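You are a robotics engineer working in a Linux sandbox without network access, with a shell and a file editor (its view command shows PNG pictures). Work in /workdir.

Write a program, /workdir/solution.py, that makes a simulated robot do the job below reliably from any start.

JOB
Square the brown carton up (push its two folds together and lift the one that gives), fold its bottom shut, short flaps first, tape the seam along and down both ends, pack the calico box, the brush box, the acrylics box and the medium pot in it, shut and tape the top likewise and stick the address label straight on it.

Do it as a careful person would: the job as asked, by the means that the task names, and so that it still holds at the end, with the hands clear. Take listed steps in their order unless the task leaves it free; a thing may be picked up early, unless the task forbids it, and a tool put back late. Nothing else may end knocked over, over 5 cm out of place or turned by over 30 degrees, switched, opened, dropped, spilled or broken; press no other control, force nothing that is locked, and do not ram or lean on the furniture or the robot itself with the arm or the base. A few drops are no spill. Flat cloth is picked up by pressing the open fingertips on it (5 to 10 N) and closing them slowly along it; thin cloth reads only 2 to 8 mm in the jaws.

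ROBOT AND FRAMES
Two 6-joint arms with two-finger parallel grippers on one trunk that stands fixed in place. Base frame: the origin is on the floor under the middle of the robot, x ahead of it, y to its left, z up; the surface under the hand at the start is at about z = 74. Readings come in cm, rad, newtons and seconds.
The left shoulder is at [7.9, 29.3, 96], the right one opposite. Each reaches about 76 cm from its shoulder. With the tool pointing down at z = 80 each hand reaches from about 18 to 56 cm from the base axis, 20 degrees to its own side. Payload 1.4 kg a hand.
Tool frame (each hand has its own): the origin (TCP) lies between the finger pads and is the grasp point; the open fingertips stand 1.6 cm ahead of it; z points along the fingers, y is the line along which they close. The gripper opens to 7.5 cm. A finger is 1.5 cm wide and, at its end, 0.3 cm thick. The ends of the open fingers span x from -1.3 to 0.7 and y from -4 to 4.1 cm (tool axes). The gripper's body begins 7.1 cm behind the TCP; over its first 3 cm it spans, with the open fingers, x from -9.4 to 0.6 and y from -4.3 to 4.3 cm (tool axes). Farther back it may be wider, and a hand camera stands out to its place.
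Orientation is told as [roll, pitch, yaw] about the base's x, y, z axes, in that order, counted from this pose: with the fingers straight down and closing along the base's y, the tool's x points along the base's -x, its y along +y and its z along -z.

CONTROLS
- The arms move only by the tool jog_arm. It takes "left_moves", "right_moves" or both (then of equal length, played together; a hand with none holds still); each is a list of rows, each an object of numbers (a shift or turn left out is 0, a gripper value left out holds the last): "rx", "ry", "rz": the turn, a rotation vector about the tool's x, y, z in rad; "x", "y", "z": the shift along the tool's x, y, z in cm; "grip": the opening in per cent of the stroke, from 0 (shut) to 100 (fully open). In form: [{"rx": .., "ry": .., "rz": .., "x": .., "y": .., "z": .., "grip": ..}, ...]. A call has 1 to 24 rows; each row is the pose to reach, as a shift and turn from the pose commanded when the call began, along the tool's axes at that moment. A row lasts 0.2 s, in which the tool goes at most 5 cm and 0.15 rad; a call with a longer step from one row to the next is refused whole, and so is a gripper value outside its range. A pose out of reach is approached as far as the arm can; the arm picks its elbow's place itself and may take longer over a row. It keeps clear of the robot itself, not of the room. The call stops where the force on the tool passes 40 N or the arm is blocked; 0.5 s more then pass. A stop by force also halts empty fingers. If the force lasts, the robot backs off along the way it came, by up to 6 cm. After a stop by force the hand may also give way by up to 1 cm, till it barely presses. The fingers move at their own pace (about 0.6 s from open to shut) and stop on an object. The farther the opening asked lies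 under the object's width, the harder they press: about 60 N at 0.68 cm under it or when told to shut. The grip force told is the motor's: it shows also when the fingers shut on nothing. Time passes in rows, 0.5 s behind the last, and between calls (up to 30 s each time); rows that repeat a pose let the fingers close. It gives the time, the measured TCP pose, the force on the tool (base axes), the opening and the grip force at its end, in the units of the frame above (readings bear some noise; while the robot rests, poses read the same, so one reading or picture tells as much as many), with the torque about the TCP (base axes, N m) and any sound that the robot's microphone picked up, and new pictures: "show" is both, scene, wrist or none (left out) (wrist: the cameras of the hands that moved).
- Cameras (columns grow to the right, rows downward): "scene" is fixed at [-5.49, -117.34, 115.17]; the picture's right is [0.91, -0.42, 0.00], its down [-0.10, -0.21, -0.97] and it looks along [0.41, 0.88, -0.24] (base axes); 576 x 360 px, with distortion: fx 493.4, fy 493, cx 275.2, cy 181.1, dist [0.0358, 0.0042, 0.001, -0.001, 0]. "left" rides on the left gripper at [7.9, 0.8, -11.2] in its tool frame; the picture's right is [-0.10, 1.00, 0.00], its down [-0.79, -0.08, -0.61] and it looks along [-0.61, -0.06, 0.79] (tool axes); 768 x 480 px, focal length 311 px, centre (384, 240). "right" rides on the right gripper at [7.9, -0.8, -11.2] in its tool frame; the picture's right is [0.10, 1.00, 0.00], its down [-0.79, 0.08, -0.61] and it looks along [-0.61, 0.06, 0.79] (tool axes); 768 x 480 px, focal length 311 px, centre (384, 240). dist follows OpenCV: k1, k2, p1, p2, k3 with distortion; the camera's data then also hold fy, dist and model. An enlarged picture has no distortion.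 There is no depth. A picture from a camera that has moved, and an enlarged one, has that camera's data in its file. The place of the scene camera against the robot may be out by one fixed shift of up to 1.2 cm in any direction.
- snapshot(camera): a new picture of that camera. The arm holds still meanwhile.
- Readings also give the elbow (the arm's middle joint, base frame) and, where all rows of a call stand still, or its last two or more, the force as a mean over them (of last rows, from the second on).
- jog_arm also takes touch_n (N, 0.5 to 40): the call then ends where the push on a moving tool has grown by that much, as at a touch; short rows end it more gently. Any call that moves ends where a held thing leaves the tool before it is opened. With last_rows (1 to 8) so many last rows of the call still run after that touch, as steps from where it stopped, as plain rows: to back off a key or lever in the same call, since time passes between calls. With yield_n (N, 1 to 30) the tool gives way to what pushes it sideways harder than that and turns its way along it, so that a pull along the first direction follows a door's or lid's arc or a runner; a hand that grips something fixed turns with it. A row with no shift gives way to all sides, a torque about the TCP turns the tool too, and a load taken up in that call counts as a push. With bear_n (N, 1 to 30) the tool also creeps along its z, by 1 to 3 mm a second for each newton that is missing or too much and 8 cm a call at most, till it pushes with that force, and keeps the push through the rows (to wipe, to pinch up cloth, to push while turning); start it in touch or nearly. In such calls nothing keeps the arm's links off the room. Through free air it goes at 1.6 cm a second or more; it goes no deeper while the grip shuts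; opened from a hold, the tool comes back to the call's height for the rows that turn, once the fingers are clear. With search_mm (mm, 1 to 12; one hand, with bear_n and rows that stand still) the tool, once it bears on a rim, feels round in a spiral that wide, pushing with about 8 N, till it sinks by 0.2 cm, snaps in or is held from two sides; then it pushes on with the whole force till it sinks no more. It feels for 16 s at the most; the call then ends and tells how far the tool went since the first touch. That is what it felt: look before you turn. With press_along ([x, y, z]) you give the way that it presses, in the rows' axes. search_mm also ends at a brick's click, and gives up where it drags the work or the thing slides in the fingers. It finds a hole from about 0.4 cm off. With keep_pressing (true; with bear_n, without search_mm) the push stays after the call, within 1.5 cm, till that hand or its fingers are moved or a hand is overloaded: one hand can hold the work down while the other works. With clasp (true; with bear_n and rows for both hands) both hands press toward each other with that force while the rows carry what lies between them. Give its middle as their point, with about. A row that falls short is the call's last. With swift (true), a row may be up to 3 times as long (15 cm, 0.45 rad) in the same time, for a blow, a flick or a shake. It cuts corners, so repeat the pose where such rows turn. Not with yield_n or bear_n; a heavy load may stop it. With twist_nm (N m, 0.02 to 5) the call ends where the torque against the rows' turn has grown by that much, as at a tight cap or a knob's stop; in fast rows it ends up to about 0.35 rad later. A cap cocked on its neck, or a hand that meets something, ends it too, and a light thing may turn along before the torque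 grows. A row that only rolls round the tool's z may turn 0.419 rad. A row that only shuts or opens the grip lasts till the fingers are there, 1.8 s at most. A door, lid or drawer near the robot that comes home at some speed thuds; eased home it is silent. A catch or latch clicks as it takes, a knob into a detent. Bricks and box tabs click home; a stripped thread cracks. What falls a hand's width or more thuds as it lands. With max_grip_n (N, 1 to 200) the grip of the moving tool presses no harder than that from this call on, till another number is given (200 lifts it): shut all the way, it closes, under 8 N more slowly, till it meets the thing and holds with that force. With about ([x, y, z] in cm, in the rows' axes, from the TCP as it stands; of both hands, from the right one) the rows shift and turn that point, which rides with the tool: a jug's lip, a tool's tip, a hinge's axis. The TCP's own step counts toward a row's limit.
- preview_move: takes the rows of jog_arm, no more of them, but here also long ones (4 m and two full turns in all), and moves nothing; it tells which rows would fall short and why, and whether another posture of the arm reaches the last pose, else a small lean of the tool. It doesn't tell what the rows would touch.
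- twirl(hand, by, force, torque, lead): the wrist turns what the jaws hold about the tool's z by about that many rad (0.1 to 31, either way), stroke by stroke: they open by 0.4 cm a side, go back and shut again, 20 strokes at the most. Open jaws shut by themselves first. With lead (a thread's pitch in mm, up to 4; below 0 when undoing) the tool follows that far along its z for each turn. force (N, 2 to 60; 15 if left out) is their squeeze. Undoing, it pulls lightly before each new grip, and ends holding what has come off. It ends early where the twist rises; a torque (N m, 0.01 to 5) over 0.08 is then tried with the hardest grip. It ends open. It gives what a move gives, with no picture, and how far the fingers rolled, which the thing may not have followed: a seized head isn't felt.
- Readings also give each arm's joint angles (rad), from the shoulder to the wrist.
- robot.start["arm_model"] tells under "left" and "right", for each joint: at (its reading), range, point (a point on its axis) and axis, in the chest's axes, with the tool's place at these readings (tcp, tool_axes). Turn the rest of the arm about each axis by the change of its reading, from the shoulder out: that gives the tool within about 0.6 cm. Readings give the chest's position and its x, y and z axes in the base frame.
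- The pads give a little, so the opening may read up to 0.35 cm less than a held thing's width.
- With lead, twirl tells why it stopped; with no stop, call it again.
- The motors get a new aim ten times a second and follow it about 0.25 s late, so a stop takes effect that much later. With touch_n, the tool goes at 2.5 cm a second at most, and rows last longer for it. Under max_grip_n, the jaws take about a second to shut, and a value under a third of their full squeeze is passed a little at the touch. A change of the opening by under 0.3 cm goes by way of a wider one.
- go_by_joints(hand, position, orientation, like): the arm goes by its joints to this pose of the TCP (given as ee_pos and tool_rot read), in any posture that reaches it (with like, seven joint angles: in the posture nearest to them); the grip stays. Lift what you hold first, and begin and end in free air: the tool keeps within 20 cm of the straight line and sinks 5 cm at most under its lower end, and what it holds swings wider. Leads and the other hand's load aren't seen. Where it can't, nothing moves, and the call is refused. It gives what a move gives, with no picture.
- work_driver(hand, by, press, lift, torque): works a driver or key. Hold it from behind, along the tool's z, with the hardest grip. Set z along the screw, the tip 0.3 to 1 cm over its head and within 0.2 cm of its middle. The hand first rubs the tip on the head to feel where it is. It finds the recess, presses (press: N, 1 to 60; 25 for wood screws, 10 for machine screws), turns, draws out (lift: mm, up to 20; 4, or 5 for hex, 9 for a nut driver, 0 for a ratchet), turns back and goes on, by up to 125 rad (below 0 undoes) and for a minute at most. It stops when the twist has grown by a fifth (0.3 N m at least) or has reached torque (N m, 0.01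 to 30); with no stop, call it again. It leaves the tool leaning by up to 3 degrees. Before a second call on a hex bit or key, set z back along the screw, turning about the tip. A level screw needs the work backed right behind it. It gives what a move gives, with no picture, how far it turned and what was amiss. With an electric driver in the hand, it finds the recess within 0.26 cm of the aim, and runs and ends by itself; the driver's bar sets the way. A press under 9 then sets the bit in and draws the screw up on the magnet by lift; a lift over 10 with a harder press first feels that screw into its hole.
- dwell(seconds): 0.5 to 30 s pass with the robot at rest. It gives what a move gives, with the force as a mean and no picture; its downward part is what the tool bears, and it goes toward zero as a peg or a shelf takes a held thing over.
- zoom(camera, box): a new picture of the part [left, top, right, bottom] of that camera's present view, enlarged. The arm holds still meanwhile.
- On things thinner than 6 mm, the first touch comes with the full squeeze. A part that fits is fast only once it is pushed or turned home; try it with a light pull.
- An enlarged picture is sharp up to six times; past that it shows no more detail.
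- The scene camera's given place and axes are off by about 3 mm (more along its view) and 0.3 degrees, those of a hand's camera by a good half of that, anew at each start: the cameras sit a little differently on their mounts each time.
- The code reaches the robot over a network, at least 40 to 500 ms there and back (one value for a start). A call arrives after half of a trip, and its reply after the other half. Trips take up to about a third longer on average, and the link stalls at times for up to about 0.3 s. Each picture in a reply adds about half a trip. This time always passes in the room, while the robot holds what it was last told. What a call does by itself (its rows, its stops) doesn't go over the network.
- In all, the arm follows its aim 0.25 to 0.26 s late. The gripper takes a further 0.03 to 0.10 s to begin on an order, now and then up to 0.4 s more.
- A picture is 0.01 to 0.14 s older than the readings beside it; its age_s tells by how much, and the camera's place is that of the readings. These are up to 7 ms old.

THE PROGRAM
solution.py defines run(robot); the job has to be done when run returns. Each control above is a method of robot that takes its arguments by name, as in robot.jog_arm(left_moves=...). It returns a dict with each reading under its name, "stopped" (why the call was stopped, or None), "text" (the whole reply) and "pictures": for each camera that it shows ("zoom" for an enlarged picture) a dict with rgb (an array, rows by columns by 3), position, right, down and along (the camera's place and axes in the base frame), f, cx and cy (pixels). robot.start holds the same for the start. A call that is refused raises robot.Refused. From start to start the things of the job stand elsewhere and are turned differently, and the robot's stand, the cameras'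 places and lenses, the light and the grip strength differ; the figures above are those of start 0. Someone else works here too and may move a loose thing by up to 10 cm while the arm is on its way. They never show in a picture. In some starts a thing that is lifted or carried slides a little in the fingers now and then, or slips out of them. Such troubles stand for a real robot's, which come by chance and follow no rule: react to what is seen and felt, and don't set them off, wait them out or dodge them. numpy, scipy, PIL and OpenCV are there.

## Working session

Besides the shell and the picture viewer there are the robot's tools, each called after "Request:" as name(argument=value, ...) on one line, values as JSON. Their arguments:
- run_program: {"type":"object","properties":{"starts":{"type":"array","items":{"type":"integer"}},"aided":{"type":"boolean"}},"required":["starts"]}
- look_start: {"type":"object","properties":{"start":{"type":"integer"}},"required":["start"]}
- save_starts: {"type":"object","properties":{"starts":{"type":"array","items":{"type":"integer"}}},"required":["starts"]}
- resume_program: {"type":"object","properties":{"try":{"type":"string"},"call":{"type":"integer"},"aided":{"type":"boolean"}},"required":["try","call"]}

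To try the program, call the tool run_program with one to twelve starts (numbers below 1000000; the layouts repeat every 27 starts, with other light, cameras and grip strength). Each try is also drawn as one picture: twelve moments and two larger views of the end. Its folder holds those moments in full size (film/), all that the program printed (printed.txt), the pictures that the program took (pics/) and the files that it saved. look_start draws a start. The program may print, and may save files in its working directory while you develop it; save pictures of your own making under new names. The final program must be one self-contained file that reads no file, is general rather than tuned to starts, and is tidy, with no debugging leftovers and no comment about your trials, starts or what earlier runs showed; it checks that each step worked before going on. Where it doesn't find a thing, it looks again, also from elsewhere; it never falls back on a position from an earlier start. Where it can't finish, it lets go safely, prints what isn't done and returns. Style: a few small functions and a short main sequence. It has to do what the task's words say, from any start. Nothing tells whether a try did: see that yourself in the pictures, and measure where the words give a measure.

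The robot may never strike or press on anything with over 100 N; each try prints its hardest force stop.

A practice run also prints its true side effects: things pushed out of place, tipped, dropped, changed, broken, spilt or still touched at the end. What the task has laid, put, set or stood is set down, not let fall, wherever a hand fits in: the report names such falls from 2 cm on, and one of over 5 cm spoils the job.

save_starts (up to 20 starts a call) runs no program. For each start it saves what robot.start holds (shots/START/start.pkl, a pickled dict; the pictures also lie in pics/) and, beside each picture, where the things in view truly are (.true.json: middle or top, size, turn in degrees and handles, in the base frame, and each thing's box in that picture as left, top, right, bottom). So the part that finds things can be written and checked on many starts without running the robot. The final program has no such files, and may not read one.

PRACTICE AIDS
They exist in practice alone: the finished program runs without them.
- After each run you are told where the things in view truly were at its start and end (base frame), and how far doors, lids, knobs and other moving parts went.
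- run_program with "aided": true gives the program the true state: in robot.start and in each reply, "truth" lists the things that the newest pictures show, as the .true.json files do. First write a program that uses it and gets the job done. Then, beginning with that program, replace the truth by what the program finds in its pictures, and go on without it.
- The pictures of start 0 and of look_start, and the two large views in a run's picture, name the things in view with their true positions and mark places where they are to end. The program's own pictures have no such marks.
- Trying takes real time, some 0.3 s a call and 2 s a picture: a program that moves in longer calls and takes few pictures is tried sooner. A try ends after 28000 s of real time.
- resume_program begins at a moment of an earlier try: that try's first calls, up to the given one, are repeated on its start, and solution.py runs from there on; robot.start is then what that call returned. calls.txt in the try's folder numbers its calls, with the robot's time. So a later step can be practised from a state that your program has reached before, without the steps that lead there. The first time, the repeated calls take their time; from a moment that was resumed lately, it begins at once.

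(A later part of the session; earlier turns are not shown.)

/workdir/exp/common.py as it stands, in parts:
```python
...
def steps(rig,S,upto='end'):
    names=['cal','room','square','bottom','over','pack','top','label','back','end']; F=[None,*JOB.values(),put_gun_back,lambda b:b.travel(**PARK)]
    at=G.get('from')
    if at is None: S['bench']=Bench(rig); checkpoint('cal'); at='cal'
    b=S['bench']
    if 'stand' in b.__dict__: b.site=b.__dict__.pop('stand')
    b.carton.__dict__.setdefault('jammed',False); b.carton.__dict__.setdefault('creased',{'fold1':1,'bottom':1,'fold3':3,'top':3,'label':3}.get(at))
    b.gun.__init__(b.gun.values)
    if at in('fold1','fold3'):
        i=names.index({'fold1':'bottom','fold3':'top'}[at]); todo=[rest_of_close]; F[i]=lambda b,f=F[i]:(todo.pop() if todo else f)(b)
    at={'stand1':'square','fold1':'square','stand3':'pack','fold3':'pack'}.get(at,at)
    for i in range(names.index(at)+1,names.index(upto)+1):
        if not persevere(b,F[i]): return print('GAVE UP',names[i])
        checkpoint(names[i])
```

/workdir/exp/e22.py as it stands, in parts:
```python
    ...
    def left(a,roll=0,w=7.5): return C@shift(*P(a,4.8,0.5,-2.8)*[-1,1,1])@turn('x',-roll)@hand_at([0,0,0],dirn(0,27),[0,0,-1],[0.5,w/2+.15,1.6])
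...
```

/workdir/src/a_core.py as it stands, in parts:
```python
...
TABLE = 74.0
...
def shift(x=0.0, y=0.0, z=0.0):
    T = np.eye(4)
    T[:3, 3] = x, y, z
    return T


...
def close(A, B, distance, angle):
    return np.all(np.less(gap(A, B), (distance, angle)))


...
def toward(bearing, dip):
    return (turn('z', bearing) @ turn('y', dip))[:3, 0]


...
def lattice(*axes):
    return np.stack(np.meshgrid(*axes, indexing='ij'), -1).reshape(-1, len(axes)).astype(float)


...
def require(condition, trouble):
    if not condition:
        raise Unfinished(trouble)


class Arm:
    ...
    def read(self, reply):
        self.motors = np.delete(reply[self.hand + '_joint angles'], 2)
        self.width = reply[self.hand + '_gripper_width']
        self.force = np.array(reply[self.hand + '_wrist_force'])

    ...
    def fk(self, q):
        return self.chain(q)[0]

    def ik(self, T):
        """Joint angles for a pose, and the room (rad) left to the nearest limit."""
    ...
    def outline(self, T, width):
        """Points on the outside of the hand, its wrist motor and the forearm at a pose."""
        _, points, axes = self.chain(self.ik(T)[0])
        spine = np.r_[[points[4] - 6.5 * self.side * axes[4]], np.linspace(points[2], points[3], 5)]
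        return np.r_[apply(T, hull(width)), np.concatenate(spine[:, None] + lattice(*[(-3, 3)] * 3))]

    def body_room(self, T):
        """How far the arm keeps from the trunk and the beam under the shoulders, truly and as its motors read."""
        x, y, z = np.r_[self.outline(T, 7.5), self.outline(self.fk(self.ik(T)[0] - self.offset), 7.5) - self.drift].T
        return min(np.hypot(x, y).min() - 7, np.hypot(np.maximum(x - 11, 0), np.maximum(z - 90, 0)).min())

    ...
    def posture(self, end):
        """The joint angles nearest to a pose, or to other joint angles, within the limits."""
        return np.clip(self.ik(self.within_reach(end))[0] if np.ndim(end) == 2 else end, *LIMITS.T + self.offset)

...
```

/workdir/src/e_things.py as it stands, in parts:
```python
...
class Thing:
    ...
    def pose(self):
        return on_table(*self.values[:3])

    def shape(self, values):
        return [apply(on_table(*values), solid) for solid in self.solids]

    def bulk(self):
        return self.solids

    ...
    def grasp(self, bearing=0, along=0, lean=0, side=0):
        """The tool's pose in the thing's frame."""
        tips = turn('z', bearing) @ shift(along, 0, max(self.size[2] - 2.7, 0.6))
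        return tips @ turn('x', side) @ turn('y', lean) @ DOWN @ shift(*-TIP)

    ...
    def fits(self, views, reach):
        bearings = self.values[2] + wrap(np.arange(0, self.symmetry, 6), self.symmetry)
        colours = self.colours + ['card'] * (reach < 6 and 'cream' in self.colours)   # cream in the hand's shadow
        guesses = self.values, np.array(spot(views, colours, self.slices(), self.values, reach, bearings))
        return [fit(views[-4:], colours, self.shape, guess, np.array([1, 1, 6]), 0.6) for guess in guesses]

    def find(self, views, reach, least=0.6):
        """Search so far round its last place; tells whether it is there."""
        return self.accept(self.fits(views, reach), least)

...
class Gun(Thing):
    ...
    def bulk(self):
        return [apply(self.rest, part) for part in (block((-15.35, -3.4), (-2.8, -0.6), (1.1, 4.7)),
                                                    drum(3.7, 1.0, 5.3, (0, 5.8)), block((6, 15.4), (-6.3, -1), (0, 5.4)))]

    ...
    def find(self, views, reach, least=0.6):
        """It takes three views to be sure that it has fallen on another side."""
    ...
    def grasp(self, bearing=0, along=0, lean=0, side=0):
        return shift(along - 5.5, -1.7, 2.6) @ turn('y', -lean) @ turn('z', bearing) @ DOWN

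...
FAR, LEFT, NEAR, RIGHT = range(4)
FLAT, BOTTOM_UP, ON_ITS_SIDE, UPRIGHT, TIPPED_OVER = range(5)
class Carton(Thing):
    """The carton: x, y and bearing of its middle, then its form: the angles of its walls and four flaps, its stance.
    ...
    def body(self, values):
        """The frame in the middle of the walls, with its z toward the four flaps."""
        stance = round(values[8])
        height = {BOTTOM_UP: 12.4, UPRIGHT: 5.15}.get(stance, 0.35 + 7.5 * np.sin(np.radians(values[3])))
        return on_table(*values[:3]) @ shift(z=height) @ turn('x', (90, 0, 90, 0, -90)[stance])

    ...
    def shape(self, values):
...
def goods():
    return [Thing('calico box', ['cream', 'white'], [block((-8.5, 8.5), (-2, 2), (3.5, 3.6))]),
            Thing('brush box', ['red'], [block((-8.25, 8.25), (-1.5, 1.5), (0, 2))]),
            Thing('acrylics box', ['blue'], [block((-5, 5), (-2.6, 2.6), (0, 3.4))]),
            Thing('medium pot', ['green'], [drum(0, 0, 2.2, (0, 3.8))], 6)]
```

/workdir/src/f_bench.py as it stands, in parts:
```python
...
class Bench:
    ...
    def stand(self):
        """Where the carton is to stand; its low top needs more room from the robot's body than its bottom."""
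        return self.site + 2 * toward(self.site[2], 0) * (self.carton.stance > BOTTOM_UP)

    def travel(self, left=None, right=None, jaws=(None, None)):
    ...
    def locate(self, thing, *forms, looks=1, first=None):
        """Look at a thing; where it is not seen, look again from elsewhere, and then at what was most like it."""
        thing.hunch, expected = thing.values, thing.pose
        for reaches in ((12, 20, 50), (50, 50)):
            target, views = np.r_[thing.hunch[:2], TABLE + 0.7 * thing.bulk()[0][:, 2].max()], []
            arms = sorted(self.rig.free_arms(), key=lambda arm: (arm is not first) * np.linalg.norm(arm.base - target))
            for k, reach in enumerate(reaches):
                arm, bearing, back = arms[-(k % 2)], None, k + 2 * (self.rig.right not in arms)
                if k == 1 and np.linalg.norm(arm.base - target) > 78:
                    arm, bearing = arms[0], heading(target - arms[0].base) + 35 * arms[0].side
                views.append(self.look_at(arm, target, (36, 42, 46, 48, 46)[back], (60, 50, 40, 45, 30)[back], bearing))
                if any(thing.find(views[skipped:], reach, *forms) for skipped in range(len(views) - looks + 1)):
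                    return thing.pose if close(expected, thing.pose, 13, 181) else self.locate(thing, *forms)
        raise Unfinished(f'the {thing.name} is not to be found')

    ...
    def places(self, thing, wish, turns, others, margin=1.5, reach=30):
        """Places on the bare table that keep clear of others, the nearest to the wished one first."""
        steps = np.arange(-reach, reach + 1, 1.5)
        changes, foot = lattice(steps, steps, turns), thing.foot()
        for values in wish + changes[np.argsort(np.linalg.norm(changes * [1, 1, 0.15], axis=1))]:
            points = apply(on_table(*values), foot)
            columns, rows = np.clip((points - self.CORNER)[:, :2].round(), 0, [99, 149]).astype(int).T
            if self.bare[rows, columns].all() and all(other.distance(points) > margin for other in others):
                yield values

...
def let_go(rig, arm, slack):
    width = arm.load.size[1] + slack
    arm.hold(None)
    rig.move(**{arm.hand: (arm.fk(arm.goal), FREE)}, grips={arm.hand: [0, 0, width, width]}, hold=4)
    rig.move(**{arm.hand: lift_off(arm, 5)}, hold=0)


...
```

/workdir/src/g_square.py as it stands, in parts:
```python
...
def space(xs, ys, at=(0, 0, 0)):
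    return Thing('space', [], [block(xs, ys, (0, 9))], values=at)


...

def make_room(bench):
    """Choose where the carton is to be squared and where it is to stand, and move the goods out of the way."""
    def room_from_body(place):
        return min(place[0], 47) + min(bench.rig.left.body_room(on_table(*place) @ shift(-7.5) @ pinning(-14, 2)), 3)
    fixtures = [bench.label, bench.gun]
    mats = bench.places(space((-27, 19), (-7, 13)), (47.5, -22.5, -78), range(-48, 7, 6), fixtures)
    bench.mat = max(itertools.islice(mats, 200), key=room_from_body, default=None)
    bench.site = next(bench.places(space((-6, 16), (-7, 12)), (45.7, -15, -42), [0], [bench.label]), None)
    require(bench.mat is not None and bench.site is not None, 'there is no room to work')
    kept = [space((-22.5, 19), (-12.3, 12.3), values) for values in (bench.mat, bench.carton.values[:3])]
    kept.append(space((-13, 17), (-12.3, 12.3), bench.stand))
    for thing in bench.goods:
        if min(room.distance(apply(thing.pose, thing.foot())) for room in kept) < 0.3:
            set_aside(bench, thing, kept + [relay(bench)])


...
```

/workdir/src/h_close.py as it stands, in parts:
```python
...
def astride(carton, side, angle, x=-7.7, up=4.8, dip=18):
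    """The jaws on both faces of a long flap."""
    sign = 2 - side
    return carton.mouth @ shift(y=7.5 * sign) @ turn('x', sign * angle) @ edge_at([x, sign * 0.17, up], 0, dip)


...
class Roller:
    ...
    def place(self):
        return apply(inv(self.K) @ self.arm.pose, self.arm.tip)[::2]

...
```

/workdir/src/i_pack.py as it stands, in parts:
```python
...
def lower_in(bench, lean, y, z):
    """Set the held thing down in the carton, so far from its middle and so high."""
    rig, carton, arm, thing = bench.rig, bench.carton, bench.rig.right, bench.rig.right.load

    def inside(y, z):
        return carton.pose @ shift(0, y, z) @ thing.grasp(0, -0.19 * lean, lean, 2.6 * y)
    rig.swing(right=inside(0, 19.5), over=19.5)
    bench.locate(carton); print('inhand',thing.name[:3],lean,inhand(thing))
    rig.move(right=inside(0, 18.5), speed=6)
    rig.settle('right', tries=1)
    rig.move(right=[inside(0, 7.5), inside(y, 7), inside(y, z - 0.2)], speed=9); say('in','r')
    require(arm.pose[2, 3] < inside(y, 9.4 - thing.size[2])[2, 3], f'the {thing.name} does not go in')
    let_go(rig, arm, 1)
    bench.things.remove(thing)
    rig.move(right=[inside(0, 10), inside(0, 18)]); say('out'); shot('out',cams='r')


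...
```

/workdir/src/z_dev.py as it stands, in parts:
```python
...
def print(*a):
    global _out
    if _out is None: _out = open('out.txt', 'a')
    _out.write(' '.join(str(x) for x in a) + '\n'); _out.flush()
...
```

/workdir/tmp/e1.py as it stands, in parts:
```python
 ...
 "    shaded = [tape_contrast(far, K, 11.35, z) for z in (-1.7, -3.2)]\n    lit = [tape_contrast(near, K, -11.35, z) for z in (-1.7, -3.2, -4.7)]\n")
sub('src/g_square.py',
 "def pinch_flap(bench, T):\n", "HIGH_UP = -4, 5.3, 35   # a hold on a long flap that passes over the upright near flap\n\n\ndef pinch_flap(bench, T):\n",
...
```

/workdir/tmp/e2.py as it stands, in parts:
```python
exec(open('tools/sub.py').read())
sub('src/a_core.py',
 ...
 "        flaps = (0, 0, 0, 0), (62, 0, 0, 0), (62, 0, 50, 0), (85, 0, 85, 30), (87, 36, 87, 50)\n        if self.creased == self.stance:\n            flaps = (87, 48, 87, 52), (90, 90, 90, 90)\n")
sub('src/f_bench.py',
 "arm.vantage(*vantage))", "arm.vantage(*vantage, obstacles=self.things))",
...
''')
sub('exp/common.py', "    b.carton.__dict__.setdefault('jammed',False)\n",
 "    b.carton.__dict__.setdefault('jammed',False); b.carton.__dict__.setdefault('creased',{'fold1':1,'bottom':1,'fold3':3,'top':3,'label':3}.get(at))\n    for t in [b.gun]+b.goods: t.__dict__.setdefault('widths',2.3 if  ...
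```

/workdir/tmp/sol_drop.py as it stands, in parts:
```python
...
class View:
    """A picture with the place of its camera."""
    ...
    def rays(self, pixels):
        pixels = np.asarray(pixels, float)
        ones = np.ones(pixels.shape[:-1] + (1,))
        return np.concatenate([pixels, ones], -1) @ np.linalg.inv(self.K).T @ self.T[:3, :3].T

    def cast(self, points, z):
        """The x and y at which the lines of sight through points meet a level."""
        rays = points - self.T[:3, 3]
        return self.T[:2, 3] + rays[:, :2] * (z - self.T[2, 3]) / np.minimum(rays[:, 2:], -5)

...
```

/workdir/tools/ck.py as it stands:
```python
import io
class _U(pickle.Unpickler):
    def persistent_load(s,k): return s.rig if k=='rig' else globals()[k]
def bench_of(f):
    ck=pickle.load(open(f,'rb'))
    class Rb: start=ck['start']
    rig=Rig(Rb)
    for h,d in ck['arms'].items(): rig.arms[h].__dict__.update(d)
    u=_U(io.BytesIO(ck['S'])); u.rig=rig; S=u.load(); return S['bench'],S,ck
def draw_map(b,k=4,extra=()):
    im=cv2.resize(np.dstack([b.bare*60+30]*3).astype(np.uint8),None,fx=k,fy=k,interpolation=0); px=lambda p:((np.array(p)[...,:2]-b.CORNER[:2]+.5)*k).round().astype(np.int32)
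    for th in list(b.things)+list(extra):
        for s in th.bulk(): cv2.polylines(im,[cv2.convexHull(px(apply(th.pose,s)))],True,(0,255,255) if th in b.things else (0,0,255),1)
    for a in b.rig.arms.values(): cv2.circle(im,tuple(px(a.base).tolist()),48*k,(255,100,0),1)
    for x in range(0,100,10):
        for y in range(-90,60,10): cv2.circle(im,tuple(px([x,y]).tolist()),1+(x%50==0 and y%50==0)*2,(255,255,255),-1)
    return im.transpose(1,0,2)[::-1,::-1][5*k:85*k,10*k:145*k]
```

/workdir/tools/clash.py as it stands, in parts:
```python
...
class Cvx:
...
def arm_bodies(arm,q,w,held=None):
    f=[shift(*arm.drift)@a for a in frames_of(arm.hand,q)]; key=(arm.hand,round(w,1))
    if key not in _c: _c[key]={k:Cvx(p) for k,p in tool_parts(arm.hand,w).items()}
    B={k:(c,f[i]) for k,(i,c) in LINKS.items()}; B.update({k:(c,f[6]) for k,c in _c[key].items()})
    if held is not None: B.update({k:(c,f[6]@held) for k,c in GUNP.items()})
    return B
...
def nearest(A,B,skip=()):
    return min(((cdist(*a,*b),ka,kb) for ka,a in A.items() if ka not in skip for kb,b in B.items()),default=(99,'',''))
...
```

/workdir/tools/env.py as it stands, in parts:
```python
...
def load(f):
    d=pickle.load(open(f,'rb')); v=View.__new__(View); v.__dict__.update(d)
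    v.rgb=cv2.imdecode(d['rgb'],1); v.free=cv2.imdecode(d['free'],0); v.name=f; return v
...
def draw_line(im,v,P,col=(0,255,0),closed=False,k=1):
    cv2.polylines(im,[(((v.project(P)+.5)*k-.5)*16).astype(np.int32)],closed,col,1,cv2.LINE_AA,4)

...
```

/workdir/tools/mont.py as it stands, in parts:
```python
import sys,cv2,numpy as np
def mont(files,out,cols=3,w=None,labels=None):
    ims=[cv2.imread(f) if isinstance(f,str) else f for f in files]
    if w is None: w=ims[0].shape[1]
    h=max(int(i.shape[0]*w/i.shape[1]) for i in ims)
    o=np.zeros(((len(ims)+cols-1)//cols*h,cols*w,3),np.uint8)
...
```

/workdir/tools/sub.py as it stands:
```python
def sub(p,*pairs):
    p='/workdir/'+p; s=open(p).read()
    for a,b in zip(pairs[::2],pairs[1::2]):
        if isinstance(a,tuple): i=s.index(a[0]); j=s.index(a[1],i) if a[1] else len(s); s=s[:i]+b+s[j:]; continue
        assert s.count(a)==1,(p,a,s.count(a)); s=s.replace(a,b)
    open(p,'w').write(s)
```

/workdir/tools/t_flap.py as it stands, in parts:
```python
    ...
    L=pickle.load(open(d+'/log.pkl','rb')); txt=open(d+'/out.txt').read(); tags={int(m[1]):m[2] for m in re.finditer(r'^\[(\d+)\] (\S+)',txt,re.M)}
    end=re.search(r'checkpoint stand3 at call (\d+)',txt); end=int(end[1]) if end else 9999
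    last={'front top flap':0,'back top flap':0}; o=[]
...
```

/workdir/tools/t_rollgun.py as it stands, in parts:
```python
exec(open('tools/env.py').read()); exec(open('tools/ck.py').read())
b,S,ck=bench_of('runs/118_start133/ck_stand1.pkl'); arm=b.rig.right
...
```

View /workdir/tmp/o.png

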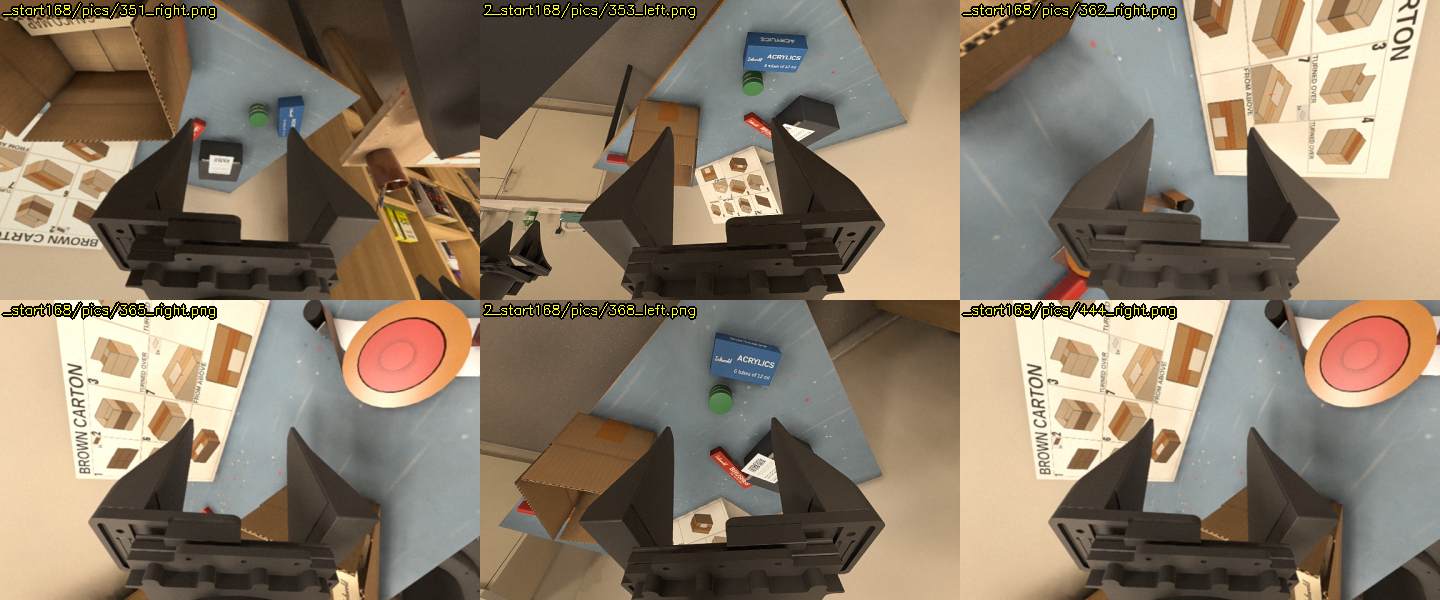

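```bash
cd /workdir && cat > tools/t_room.py <<'E'
exec(open('tools/env.py').read()); exec(open('tools/ck.py').read())
R=[]
for f in sorted(glob.glob('runs/1[01]*/ck_stand3.pkl')):
    b,S,ck=bench_of(f); c=b.carton; a=b.rig.left; txt=open(f.replace('ck_stand3.pkl','out.txt')).read().split('checkpoint stand3')[1].split('checkpoint fold3')[0]
    if not hasattr(b,'site'): continue
    c.values[:3]=b.stand
    def br(T):
        x,y,z=(a.outline(a.fk(a.ik(T)[0]-a.offset),7.5)-a.drift).T; return np.array([np.hypot(x,y).min()-7,np.hypot(np.maximum(x-11,0),np.maximum(z-90,0)).min()])
    R.append((br(astride(c,LEFT,78)).min(),f[5:17],txt.count("meet the robot"),np.degrees(a.offset).round(0),br(astride(c,LEFT,78)),br(astride(c,LEFT,78,dip=8)),br(astride(c,LEFT,0,dip=8)),br(astride(c,RIGHT,24)),round(min(a.ik(astride(c,LEFT,k,dip=8))[1] for k in(0,40,78)),2)))
np.set_printoptions(precision=1)
for r in sorted(R,key=lambda r:r[0])[:14]: print(*r[1:])
print(len(R))
E
python3 tools/t_room.py; cat > tools/t_false.py <<'E'
exec(open('tools/env.py').read())
d=sys.argv[1]
def pic(n):
    j=json.load(open(f'{d}/pics/{n}.json')); j['rgb']=cv2.imread(f'{d}/pics/{n}.png')[:,:,::-1].copy(); v=View(j); ref=load(glob.glob('runs/118_start133/v/*_sv0'+'01'['right' in n]+'.pkl')[0]); v.free=ref.free
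    v.grey=np.median(cv2.imread(f'{d}/pics/000_{n[4:]}.png')[380:450,250:500,::-1],axis=(0,1)); return v
fs=[]
for n in sys.argv[2:]:
    v=pic(n); t=goods()[0]; t.values[:2]=v.cast((v.T[:3,3]+30*v.rays([[384,157]])),77)[0]; F=t.fits([v],20); val,s=max(F,key=lambda a:a[1]); print(n,t.values,val,round(s,2))
    im=v.rgb[:,:,::-1].copy(); draw_line(im,v,t.shape(val)[0][:4],closed=True); cv2.imwrite(f'tmp/{n}.png',im); fs.append(f'tmp/{n}.png')
os.system('python3 tools/mont.py tmp/o.png 3 480 '+' '.join(fs))
E
python3 tools/t_false.py runs/122_start168 351_right 353_left 355_right 358_right 362_right 365_right
```

```text
114_start117 34 [-0. -1.  1.  8. -1.  1.] [6.2 3.6] [7.4 4. ] [14.3 12. ] [9.4 9.6] -0.14
118_start144 246 [-0. -1.  1.  8. -1.  1.] [6.2 3.7] [7.4 4.1] [14.2 12.1] [9.4 9.8] -0.13
110_start74/ 2 [ 0. -0.  0.  4.  1. -1.] [7.6 5.3] [8.9 5.8] [15.2 13.6] [10.8 11. ] -0.05
114_start129 0 [ 0.  0.  1.  2. -1. -3.] [7.6 5.5] [8.9 6.1] [15.1 13.9] [10.7 11. ] -0.02
110_start10/ 0 [-0.  0.  0.  2. -2. -3.] [7.6 5.5] [8.9 6.1] [15.  13.8] [10.7 11.2] -0.01
118_start142 2 [ 0. -0.  0.  3.  1. -2.] [7.7 5.5] [9. 6.] [15.3 13.8] [10.9 11. ] -0.03
118_start156 2 [ 0.  0.  1.  2. -1. -4.] [7.7 5.6] [9.  6.2] [15.1 14. ] [10.8 11.1] -0.0
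111_start88/ 0 [ 0.  0. -0.  3.  1. -3.] [7.9 5.7] [9.2 6.2] [15.3 13.9] [11. 11.] -0.03
113_start88/ 2 [ 0.  0. -0.  3.  1. -3.] [7.9 5.7] [9.2 6.2] [15.3 13.9] [11. 11.] -0.03
114_start118 0 [-0.  1. -0.  2. -2. -2.] [7.6 5.7] [8.9 6.2] [15. 14.] [10.7 11.5] 0.01
118_start132 0 [ 0.  0.  0.  2. -0.  2.] [7.7 5.7] [9.  6.3] [15.1 14. ] [10.8 11.9] -0.02
111_start93/ 2 [ 1.  0.  0.  3.  1. -1.] [7.8 5.7] [9.1 6.2] [15.2 13.9] [10.9 11.5] -0.03
109_start42/ 0 [ 0.  0. -0.  3.  1.  5.] [7.8 5.8] [9.1 6.2] [15.2 14.1] [10.9 12.1] -0.01
114_start122 0 [-0.  0.  0.  1. -1. -2.] [7.9 5.9] [9.2 6.4] [15.2 14.3] [10.9 11.6] 0.02
41
351_right [39.86  5.92  0.  ] [57.89 18.7  35.54] 0.33
353_left [40.11  5.47  0.  ] [40.06  5.28 -0.61] 0.0
355_right [ 82.81 -36.38   0.  ] [ 89.85 -38.58  -8.66] 0.51
358_right [ 81.64 -37.58   0.  ] [ 90.3  -38.2   17.35] 0.51
362_right [ 78.68 -25.67   0.  ] [ 80.03 -24.33 -75.01] 0.58
365_right [ 78.23 -26.31   0.  ] [ 79.87 -25.16 -73.86] 0.62
```

```bash
cd /workdir && python3 - <<'E'
exec(open('tools/sub.py').read())
sub('src/f_bench.py',
'''        """Where the carton is to stand; its low top needs more room from the robot's body than its bottom."""
        return self.site + 2 * toward(self.site[2], 0) * (self.carton.stance > BOTTOM_UP)
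''','''        return self.stands[self.carton.stance > BOTTOM_UP]

    def is_bare(self, points):
        columns, rows = np.clip((points[:, :2] - self.CORNER[:2]).round(), 0, [99, 149]).astype(int).T
        return self.bare[rows, columns]

    def bears(self, place):
        return self.is_bare(place[:2] + lattice((-4, 0, 4), (-4, 0, 4))).any()
''',
'''        thing.hunch, expected = thing.values, thing.pose
''','''        thing.hunch = last = thing.values
''',
'''            target, views = np.r_[thing.hunch[:2], TABLE + 0.7 * thing.bulk()[0][:, 2].max()], []
''','''            x, y, *_ = thing.hunch if self.bears(thing.hunch) else last
            target, views = np.array([x, y, TABLE + 0.7 * thing.bulk()[0][:, 2].max()]), []
''',
'''                if any(thing.find(views[skipped:], reach, *forms) for skipped in range(len(views) - looks + 1)):
                    return thing.pose if close(expected, thing.pose, 13, 181) else self.locate(thing, *forms)
''','''                for skipped in range(len(views) - looks + 1):
                    if thing.find(views[skipped:], reach, *forms) and self.bears(thing.values):
                        return thing.pose if np.hypot(*(thing.values - last)[:2]) < 13 else self.locate(thing, *forms)
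                    thing.values = last
''',
'''            columns, rows = np.clip((points - self.CORNER)[:, :2].round(), 0, [99, 149]).astype(int).T
            if self.bare[rows, columns].all() and''','''            if self.is_bare(points).all() and''')
sub('src/g_square.py',
'''def make_room(bench):''','''def choose_stands(bench):
    """Where the carton is to stand bottom up, and where upright: the left wrist then needs more room from the body."""
    first, upright = next(bench.places(space((-6, 16), (-7, 12)), (45.7, -15, -42), [0], [bench.label]), None), Carton()
    require(first is not None, 'there is no room to stand the carton')
    upright.values = np.r_[first + 2 * toward(first[2], 0), 90, np.zeros(4), UPRIGHT]
    lack = max(5.9 - bench.rig.left.body_room(astride(upright, LEFT, 78)), 0)
    return first, upright.values[:3] + [lack, 0, 0]


def make_room(bench):''',
'''    bench.site = next(bench.places(space((-6, 16), (-7, 12)), (45.7, -15, -42), [0], [bench.label]), None)
    require(bench.mat is not None and bench.site is not None, 'there is no room to work')
''','''    require(bench.mat is not None, 'there is no room to square the carton up')
    bench.stands = choose_stands(bench)
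''')
sub('src/i_pack.py','''    let_go(rig, arm, 1)
    bench.things.remove(thing)
''','''    bench.things.remove(thing)
    let_go(rig, arm, 1)
''')
sub('exp/common.py',"""    if 'stand' in b.__dict__: b.site=b.__dict__.pop('stand')
""","""    if 'site' in b.__dict__: b.stands=choose_stands(b)
""")
E
cat > tools/t_inside.py <<'E'
exec(open('tools/env.py').read()); exec(open('tools/ck.py').read())
for f in('body','clash'): exec(open(f'/workdir/tools/{f}.py').read())
b,S,ck=bench_of('runs/118_start133/ck_over.pkl'); a=b.rig.right; c=b.carton; b.stands=choose_stands(b)
for dx in (0,2.2,-2):
  c.values[:3]=b.stand+[dx,0,0]; c.values[3:8]=90,0,0,0,0
  E={f'c{i}':(Cvx(s),np.eye(4)) for i,s in enumerate(c.shape(c.values)) if i%3==1}
  for th,y,z in ((b.goods[0],-3.7,.55),(b.goods[2],3.2,.55)):
    o=f'{dx} {th.name[:4]}'
    for lean in (-20,-10,0,10):
        T=c.pose@shift(0,y,z)@th.grasp(0,-.19*lean,lean,2.6*y); B=arm_bodies(a,a.posture(T),th.size[1]+1,None)
        d=sorted(nearest({k:B[k]},E) for k in B if k[:3] not in('fin','tip'))[:2]
        o+=f' | {lean} r{a.ik(T)[1]:.2f} '+' '.join(f'{x[1]}-{x[2]} {x[0]:.1f}' for x in d)
    print(o)
E
python3 tools/t_inside.py; grep -h "^style cal" runs/11[148]*/out.txt | awk '{print $3}' | cut -d, -f3 | sort | uniq -c; grep -h -B3 -A1 "forearm" runs/1[01]*/out.txt | cut -c1-150 | head -20
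```

```text
0 cali | -20 r0.81 j5-c4 -0.2 cam-c7 0.5 | -10 r0.67 j5-c4 -0.3 cam-c7 0.6 | 0 r0.54 j5-c4 -0.4 body-c10 0.9 | 10 r0.42 j5-c1 -1.0 body-c10 0.8
0 acry | -20 r0.98 cam-c7 0.5 body-c4 1.1 | -10 r0.96 cam-c7 0.6 j5-c4 0.9 | 0 r0.84 j5-c4 -0.1 cam-c7 1.1 | 10 r0.70 j5-c4 -1.3 body-c4 1.1
2.2 cali | -20 r0.75 j5-c4 -0.1 cam-c7 0.5 | -10 r0.60 j5-c4 -0.2 cam-c7 0.6 | 0 r0.46 j5-c4 -0.4 body-c10 0.9 | 10 r0.33 j5-c1 -1.0 body-c10 0.8
2.2 acry | -20 r0.91 cam-c7 0.5 body-c4 1.1 | -10 r0.81 cam-c7 0.6 j5-c4 0.9 | 0 r0.70 j5-c4 -0.2 cam-c7 1.1 | 10 r0.58 j5-c4 -1.2 body-c4 1.1
-2 cali | -20 r0.86 j5-c4 -0.1 cam-c7 0.5 | -10 r0.73 j5-c4 -0.4 cam-c7 0.6 | 0 r0.61 j5-c4 -0.4 body-c10 0.9 | 10 r0.50 j5-c1 -1.0 body-c10 0.8
-2 acry | -20 r0.97 cam-c7 0.5 body-c4 1.1 | -10 r0.98 cam-c7 0.6 j5-c4 0.9 | 0 r0.90 j5-c4 -0.1 cam-c7 1.1 | 10 r0.77 j5-c4 -1.3 body-c4 1.1
     12 -10.0
      5 -20.0
      7 .0
      7 0.0
      2 10.0
   [177] !! heard: snap
[177] -11.0,1.4,42.0,-0.8,-7.5 r d1.7,-1.1,.0 F-2,-1,-6 | C-.2,.4 y-0 
[178] -13.5,1.4,47.0 r d.0,-.3,-.5 F-0,-0,1 | C-.2,.4 y-0 
   [179] !! left hand out of reach: row 9 (row 9: meet the other arm; short by 1.6 cm and 0.052 rad) / the left forearm leant on something, up to 5 N
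   [181] !! left hand out of reach: row 3 (row 3: meet the other arm; short by 1.4 cm and 0.035 rad)
--
[309] find calico  s0.94 38.4,5.9,17.3  err -.1,.5,.3 
[317] find carton  s0.85 46.7,-15.7,-42.2,89.7 1,4,2,3 err -.2,.1,-.5,-.9 91 F 0 1 1 1
inhand cal -10 2.2,.3,.4 tilt 2
   [320] !! the right forearm leant on something, up to 5 N
[320] in r d-.6,.5,.6 F1,-1,-4 | C-.6,.3 y-1 W91 F 0 ? ? 1
   [321] !! the right forearm leant on something, up to 4 N
[323] out | C-.6,-.1 y-1 W91 F 0 -1 -1 1
--
[287] find carton  s0.80 47.7,-16.7,-44.9,91.1 -3,3,2,2 err .8,-.4,-.1,2.6 88 F -0 1 1 1
inhand cal -10 -.5,0,.5 tilt 3
[289] in r d.3,-.5,2.0 F1,1,-9 | C.0,-.3 y-1 W88 F -1 ? ? 1
   [290] !! the right forearm leant on something, up to 7 N
[292] out | C.1,-.8 y-1 W88 F -1 1 0 1
--
```

```bash
cd /workdir && cat > tools/t_inside.py <<'E'
exec(open('tools/env.py').read()); exec(open('tools/ck.py').read())
for f in('body','clash'): exec(open(f'/workdir/tools/{f}.py').read())
b,S,ck=bench_of('runs/118_start133/ck_over.pkl'); a=b.rig.right; c=b.carton; b.stands=choose_stands(b)
c.values[:3]=b.stand; c.values[3:8]=90,0,0,0,0
E={f'c{i}':(Cvx(s),np.eye(4)) for i,s in enumerate(c.shape(c.values)) if i%3==1}
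for k,y,tilt in ((0,-3.7,-9.6),(0,-3.5,-6),(0,-3.2,-4),(0,-3,-2),(0,3.7,9.6),(2,3.2,8.3),(2,3.4,12),(2,-3,-2)):
    th=b.goods[k]; o=f'{th.name[:4]} {y} {tilt}'
    for lean in (-20,-10,0,10):
        T=c.pose@shift(0,y,.55)@th.grasp(0,-.19*lean,lean,tilt); B=arm_bodies(a,a.posture(T),th.size[1]+1,None)
        o+=f' | {lean} '+' '.join(f'{k[0]}{nearest({k:B[k]},E)[0]:.1f}' for k in('j5','body','finA','finB'))
    print(o)
E
python3 tools/t_inside.py; for k in cal bru acr med; do echo $k; grep -h -A3 "^inhand $k" runs/11[148]*/out.txt | grep "^inhand\| in r" | awk '/^inhand/{l=$3} / in r/{split($4,a,","); s[l]=s[l]" "a[3]} END{for(k in s) print "  ",k,":",s[k]}'; done; grep -n "j5" tools/body.py tools/clash.py | head -3
```

```text
cali -3.7 -9.6 | -20 j-0.2 b0.8 f1.5 f0.6 | -10 j-0.3 b0.9 f1.7 f0.6 | 0 j-0.4 b0.9 f2.1 f0.6 | 10 j-1.0 b0.8 f3.1 f0.6
cali -3.5 -6 | -20 j0.9 b0.5 f1.5 f0.3 | -10 j0.6 b0.5 f1.7 f0.3 | 0 j-0.1 b0.5 f2.1 f0.3 | 10 j-1.2 b0.5 f3.0 f0.3
cali -3.2 -4 | -20 j1.3 b0.5 f1.5 f0.3 | -10 j1.1 b0.5 f1.7 f0.3 | 0 j0.0 b0.5 f2.1 f0.3 | 10 j-1.0 b0.5 f2.9 f0.3
cali -3 -2 | -20 j1.8 b0.4 f1.5 f0.2 | -10 j1.6 b0.4 f1.7 f0.2 | 0 j0.1 b0.4 f2.1 f0.2 | 10 j-1.2 b0.4 f2.9 f0.2
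cali 3.7 9.6 | -20 j1.5 b0.8 f0.6 f1.5 | -10 j1.1 b0.9 f0.6 f1.7 | 0 j0.1 b0.9 f0.6 f2.1 | 10 j-1.2 b0.8 f0.6 f3.1
acry 3.2 8.3 | -20 j1.3 b1.1 f0.3 f1.5 | -10 j0.9 b1.2 f0.3 f1.7 | 0 j-0.1 b1.2 f0.3 f2.1 | 10 j-1.3 b1.1 f0.3 f3.2
acry 3.4 12 | -20 j1.9 b1.4 f0.6 f1.5 | -10 j1.4 b1.5 f0.6 f1.7 | 0 j0.2 b1.6 f0.7 f2.2 | 10 j-0.7 b1.4 f0.6 f3.4
acry -3 -2 | -20 j1.7 b0.4 f1.5 f-0.4 | -10 j1.5 b0.4 f1.7 f-0.4 | 0 j-0.0 b0.4 f2.1 f-0.2 | 10 j-1.3 b0.4 f3.0 f-0.1
cal
   -20 :  .6 .1 .5 .0 1.4
   -10 :  .4 .5 2.0 .2 .3 .6 .7 .2 1.2 .4
   0 :  .7 .4 .5 .6 .7 .7 .3 .5 .5 .5 .2 .3 .6 .6
   10 :  1.5 1.7
bru
   -10 :  .4 1.2 .2 1.2 .3 .5 .6 .4 .9
   0 :  .2 .2 .6 .4 -.1 .3 .0 .3 .6 .3 .6 .2 .4 .3 .5 .4 .2 .1 .6 .5 .8 .5
acr
   -20 :  1.2 .7 .9 .8
   -10 :  .2 .7 .6 .4 1.3
   0 :  .6 .8 .6 .6 .3 .3 .5 .9 .4 .3 .5 .5 0 .3 .6 .2 .4 1.0 .6 .5 .4
   10 :  1.1
med
   -10 :  .5
   0 :  .2 .0 .2 .4 .2 .4 .4 .1 .3 -.1 .3 .1 .0 .0 .3 0 .3 -.3 .4 .3 -.1 .1 .2 .4 .0 .3 0 .2 .3
tools/body.py:22:      j4=apply(f[3],cyl(1,(0,0,0),3.1,-3.6,3.6)),j5=apply(f[3],cyl(0,(0,0,7.4),3.1,-9,-3)),br=apply(f[3],corners((-7,-3.5,-1),(0,3.5,5))))
tools/clash.py:23:LINKS=dict(upper=(1,corners((-3.2,-4,-3),(3.2,4,29.5))),fore=(2,corners((-8.6,-2.8,2),(-3.4,2.8,22))),elbow=(2,corners((-8.6,-4,-3),(3,4,6))),j4=(3,cyl(1,(0,0,0),3.1,-3.6,3.6)),j5=(3,cyl(0,(0,0,7.4),3.1,-9,-3)),br=(3,corners((-7,-3.5,-1),(0,3.5,5))))
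```

```bash
cd /workdir && cat src/i_pack.py
```

```text
# ---------------------------------------------------------------- packing and labelling

def packing_style(bench, thing, T, y):
    """How the right hand can grasp a thing at a pose so that both fit into the carton, or None."""
    styles = {(bearing, along, lean, side): abs(lean) / 20 for bearing, along, lean, side in thing.styles()
              if -20 <= lean <= 10 and abs(0.19 * lean + along) < 2 - thing.size[0] / 35 * (along != 0) and side * y >= 0}
    return next((style for cost, _, style in bench.holds(thing, T, [bench.rig.right], styles) if cost < 2.5), None)


def lower_in(bench, lean, y, z):
    """Set the held thing down in the carton, so far from its middle and so high."""
    rig, carton, arm, thing = bench.rig, bench.carton, bench.rig.right, bench.rig.right.load

    def inside(y, z):
        return carton.pose @ shift(0, y, z) @ thing.grasp(0, -0.19 * lean, lean, 2.6 * y)
    rig.swing(right=inside(0, 19.5), over=19.5)
    bench.locate(carton); print('inhand',thing.name[:3],lean,inhand(thing))
    rig.move(right=inside(0, 18.5), speed=6)
    rig.settle('right', tries=1)
    rig.move(right=[inside(0, 7.5), inside(y, 7), inside(y, z - 0.2)], speed=9); say('in','r')
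    require(arm.pose[2, 3] < inside(y, 9.4 - thing.size[2])[2, 3], f'the {thing.name} does not go in')
    bench.things.remove(thing)
    let_go(rig, arm, 1)
    rig.move(right=[inside(0, 10), inside(0, 18)]); say('out'); shot('out',cams='r')


def fell_in(bench, thing):
    """Whether a thing that was last known over the open carton is nowhere on the table, and its colour shows inside."""
    with contextlib.suppress(Unfinished):
        bench.locate(thing)
    if bench.carton.distance([thing.pose[:3, 3]]) > 0:
        return False
    view = bench.look_at(bench.rig.right, bench.carton.mouth[:3, 3], 26); keep('inside',view)
    return chart([view], thing.colours, bench.carton.pose @ shift(-10, -6.5, 4), (20, 13), 2)[0].sum() > 20


def bring_near(bench, thing, y):
    """Lay a thing where the right hand can take it; other goods make way if they have to."""
    wish = np.r_[apply(on_table(*bench.stand), [-20, 7, 0])[:2], 30]
    others = [other for other in bench.others(thing) if other in bench.goods]
    others.sort(key=lambda other: -np.linalg.norm(other.values[:2] - wish[:2]))
    while not carry(bench, thing, (
            place for place in bench.places(thing, wish, range(-180, 180, 20), bench.others(thing), 2, reach=12)
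            if all(packing_style(bench, thing, shift(d, d) @ on_table(*place), y) for d in (0.6, -0.6)))):
        require(others, f'the {thing.name} cannot be brought near')
        set_aside(bench, others.pop(), [relay(bench)])


def pack(bench, thing, y, z):
    """Put a thing in the carton with the right hand."""
    if not packing_style(bench, thing, bench.locate(thing), y):
        bring_near(bench, thing, y)
    style = packing_style(bench, thing, thing.pose, y); print('style',thing.name[:3],style and _v(style),thing.values)
    require(style, f'the {thing.name} is out of reach')
    take(bench, thing, bench.rig.right, thing.grasp(*style))
    lower_in(bench, style[2], y, z)


def pack_goods(bench):
    """Pack the goods in two stacks: the brush box on the calico box, the pot on the acrylics box."""
    for thing in bench.goods[::-1]:
        if thing in bench.things and fell_in(bench, thing):
            bench.things.remove(thing)
    for thing, y, z in zip(bench.goods, (-3.7, -3.7, 3.2, 3.2), (0.75, 4.35, 0.75, 4.15)):
        if thing in bench.things:
            stand_carton(bench, UPRIGHT)
            pack(bench, thing, y, z)
    bench.locate(bench.carton)


def peeling_way(bench):
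    """The hand's way to the label's free end and off its feeder, as straight and as level as reach and room allow.

    Also gives the hand's pose in the frame of a label that it is about to lay down."""
    B = bench.label.pose @ shift(-3.6, 0, 7.45)
    for dip, bearing, side in sorted(lattice(range(15, 44, 4), range(-60, 1, 10), (90, -90)),
                                     key=lambda option: option @ [1, -0.5, -0.1]):
        grasp, laying = (hand_at(FREE, toward(bearing, d), toward(bearing + side, 0)) for d in (dip, max(33 + bearing / 1.8, 4)))
        way = [B @ shift(*step) @ grasp for step in (-4 * toward(bearing, 5), FREE, (-3, 0, 1), (-5, 0, 4), (-6, 0, 9))]
        if all(bench.rig.left.ik(T)[1] > 0.02 and bench.clearance(apply(T, hull(3)), bench.label) > 1.2 for T in way[:4]):
            return way, laying
    raise Unfinished('the label is out of reach')


def peel_label(bench):
    """Pinch the label's free end and draw it off its feeder; gives the hand's pose for laying it down."""
    rig = bench.rig
    bench.locate(bench.label, first=rig.left)
    way, laying = peeling_way(bench)
    bench.visit(rig.left, way[0], 3)
    rig.settle('left')
    rig.move(way[1], speed=4, hold=2)
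    rig.grip(10, left=0); say(f'pinch {rig.left.width} {_v(way[1][:3,2]@bench.label.pose[:3,:3],2)}','l'); shot('pinch',cams='l')
    require(rig.left.width < 0.25, 'the fingers do not shut on the label')
    rig.move(way[2:], speed=4); shot('peeled',cams='l')
    return laying


def lay_label(bench, laying):
    """Lay the label on the left long flap, far end first, and dab it down."""
    rig, K = bench.rig, bench.carton.mouth @ shift(-2, 4, 0.35)

    def held(x, z):
        return K @ shift(x, 0, z) @ laying

    def dab(x, z, press=0):
        return K @ hand_at([x, 0, z], toward(120, 50), -UP), -press * UP
    rig.swing(held(-1.4, 5.8), dab(8, 4)[0], over=K[2, 3] - TABLE + 8, grips=dict(right=0))
    rig.settle(*HANDS); shot('hover',K[:3,3],14,cams='r')
    rig.move([held(-1.6, 4.7), held(-2.5, 3), held(-2.9, 2), held(-3, 1)], speed=3); shot('low',K[:3,3],14)
    rig.move(right=[dab(3, 2), dab(3, 0.3), dab(3, 0.3, 6)], speed=6)
    rig.move(held(-3, 1.6), grips=dict(left=1.6), hold=2)
    rig.move([held(-3, 1.6) @ shift(z=-back) for back in (2.5, 7)], speed=4)
    for x in (0, -3, 3):
        rig.move(right=[(rig.right.fk(rig.right.goal), FREE), shift(z=1.5) @ rig.right.fk(rig.right.goal),
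                        dab(x, 1.8), dab(x, 0.3), dab(x, 0.3, 7)], speed=8, hold=2)
    rig.move(right=[dab(3, 0.3), dab(3, 4)])


def label_skew(bench):
    """By how many degrees the label lies askew on the carton's top; None if it is not there."""
    C, bearing = bench.locate(bench.carton), bench.carton.values[2]
    label = Thing('stuck label', ['white'], [block((-4.5, 4.5), (-3, 3), (10.25, 10.35))],
                  values=(*apply(C, [-1.5, 4, 0])[:2], bearing))
    found = label.find([bench.view], 5) and np.all(np.abs(inv(C) @ label.pose)[:2, 3] < (8, 6))
    print('label',found,_v((inv(C)@label.pose)[:2,3]),round(wrap(label.values[2]-bench.carton.values[2],180),1))
    return abs(wrap(label.values[2] - bearing, 180)) if found else None


def stick_label(bench):
    if (skew := label_skew(bench)) is None:
        lay_label(bench, peel_label(bench))
        skew = label_skew(bench)
    require(skew is not None, 'the label is not on the carton')
    require(skew < 8, 'the label is askew')
```

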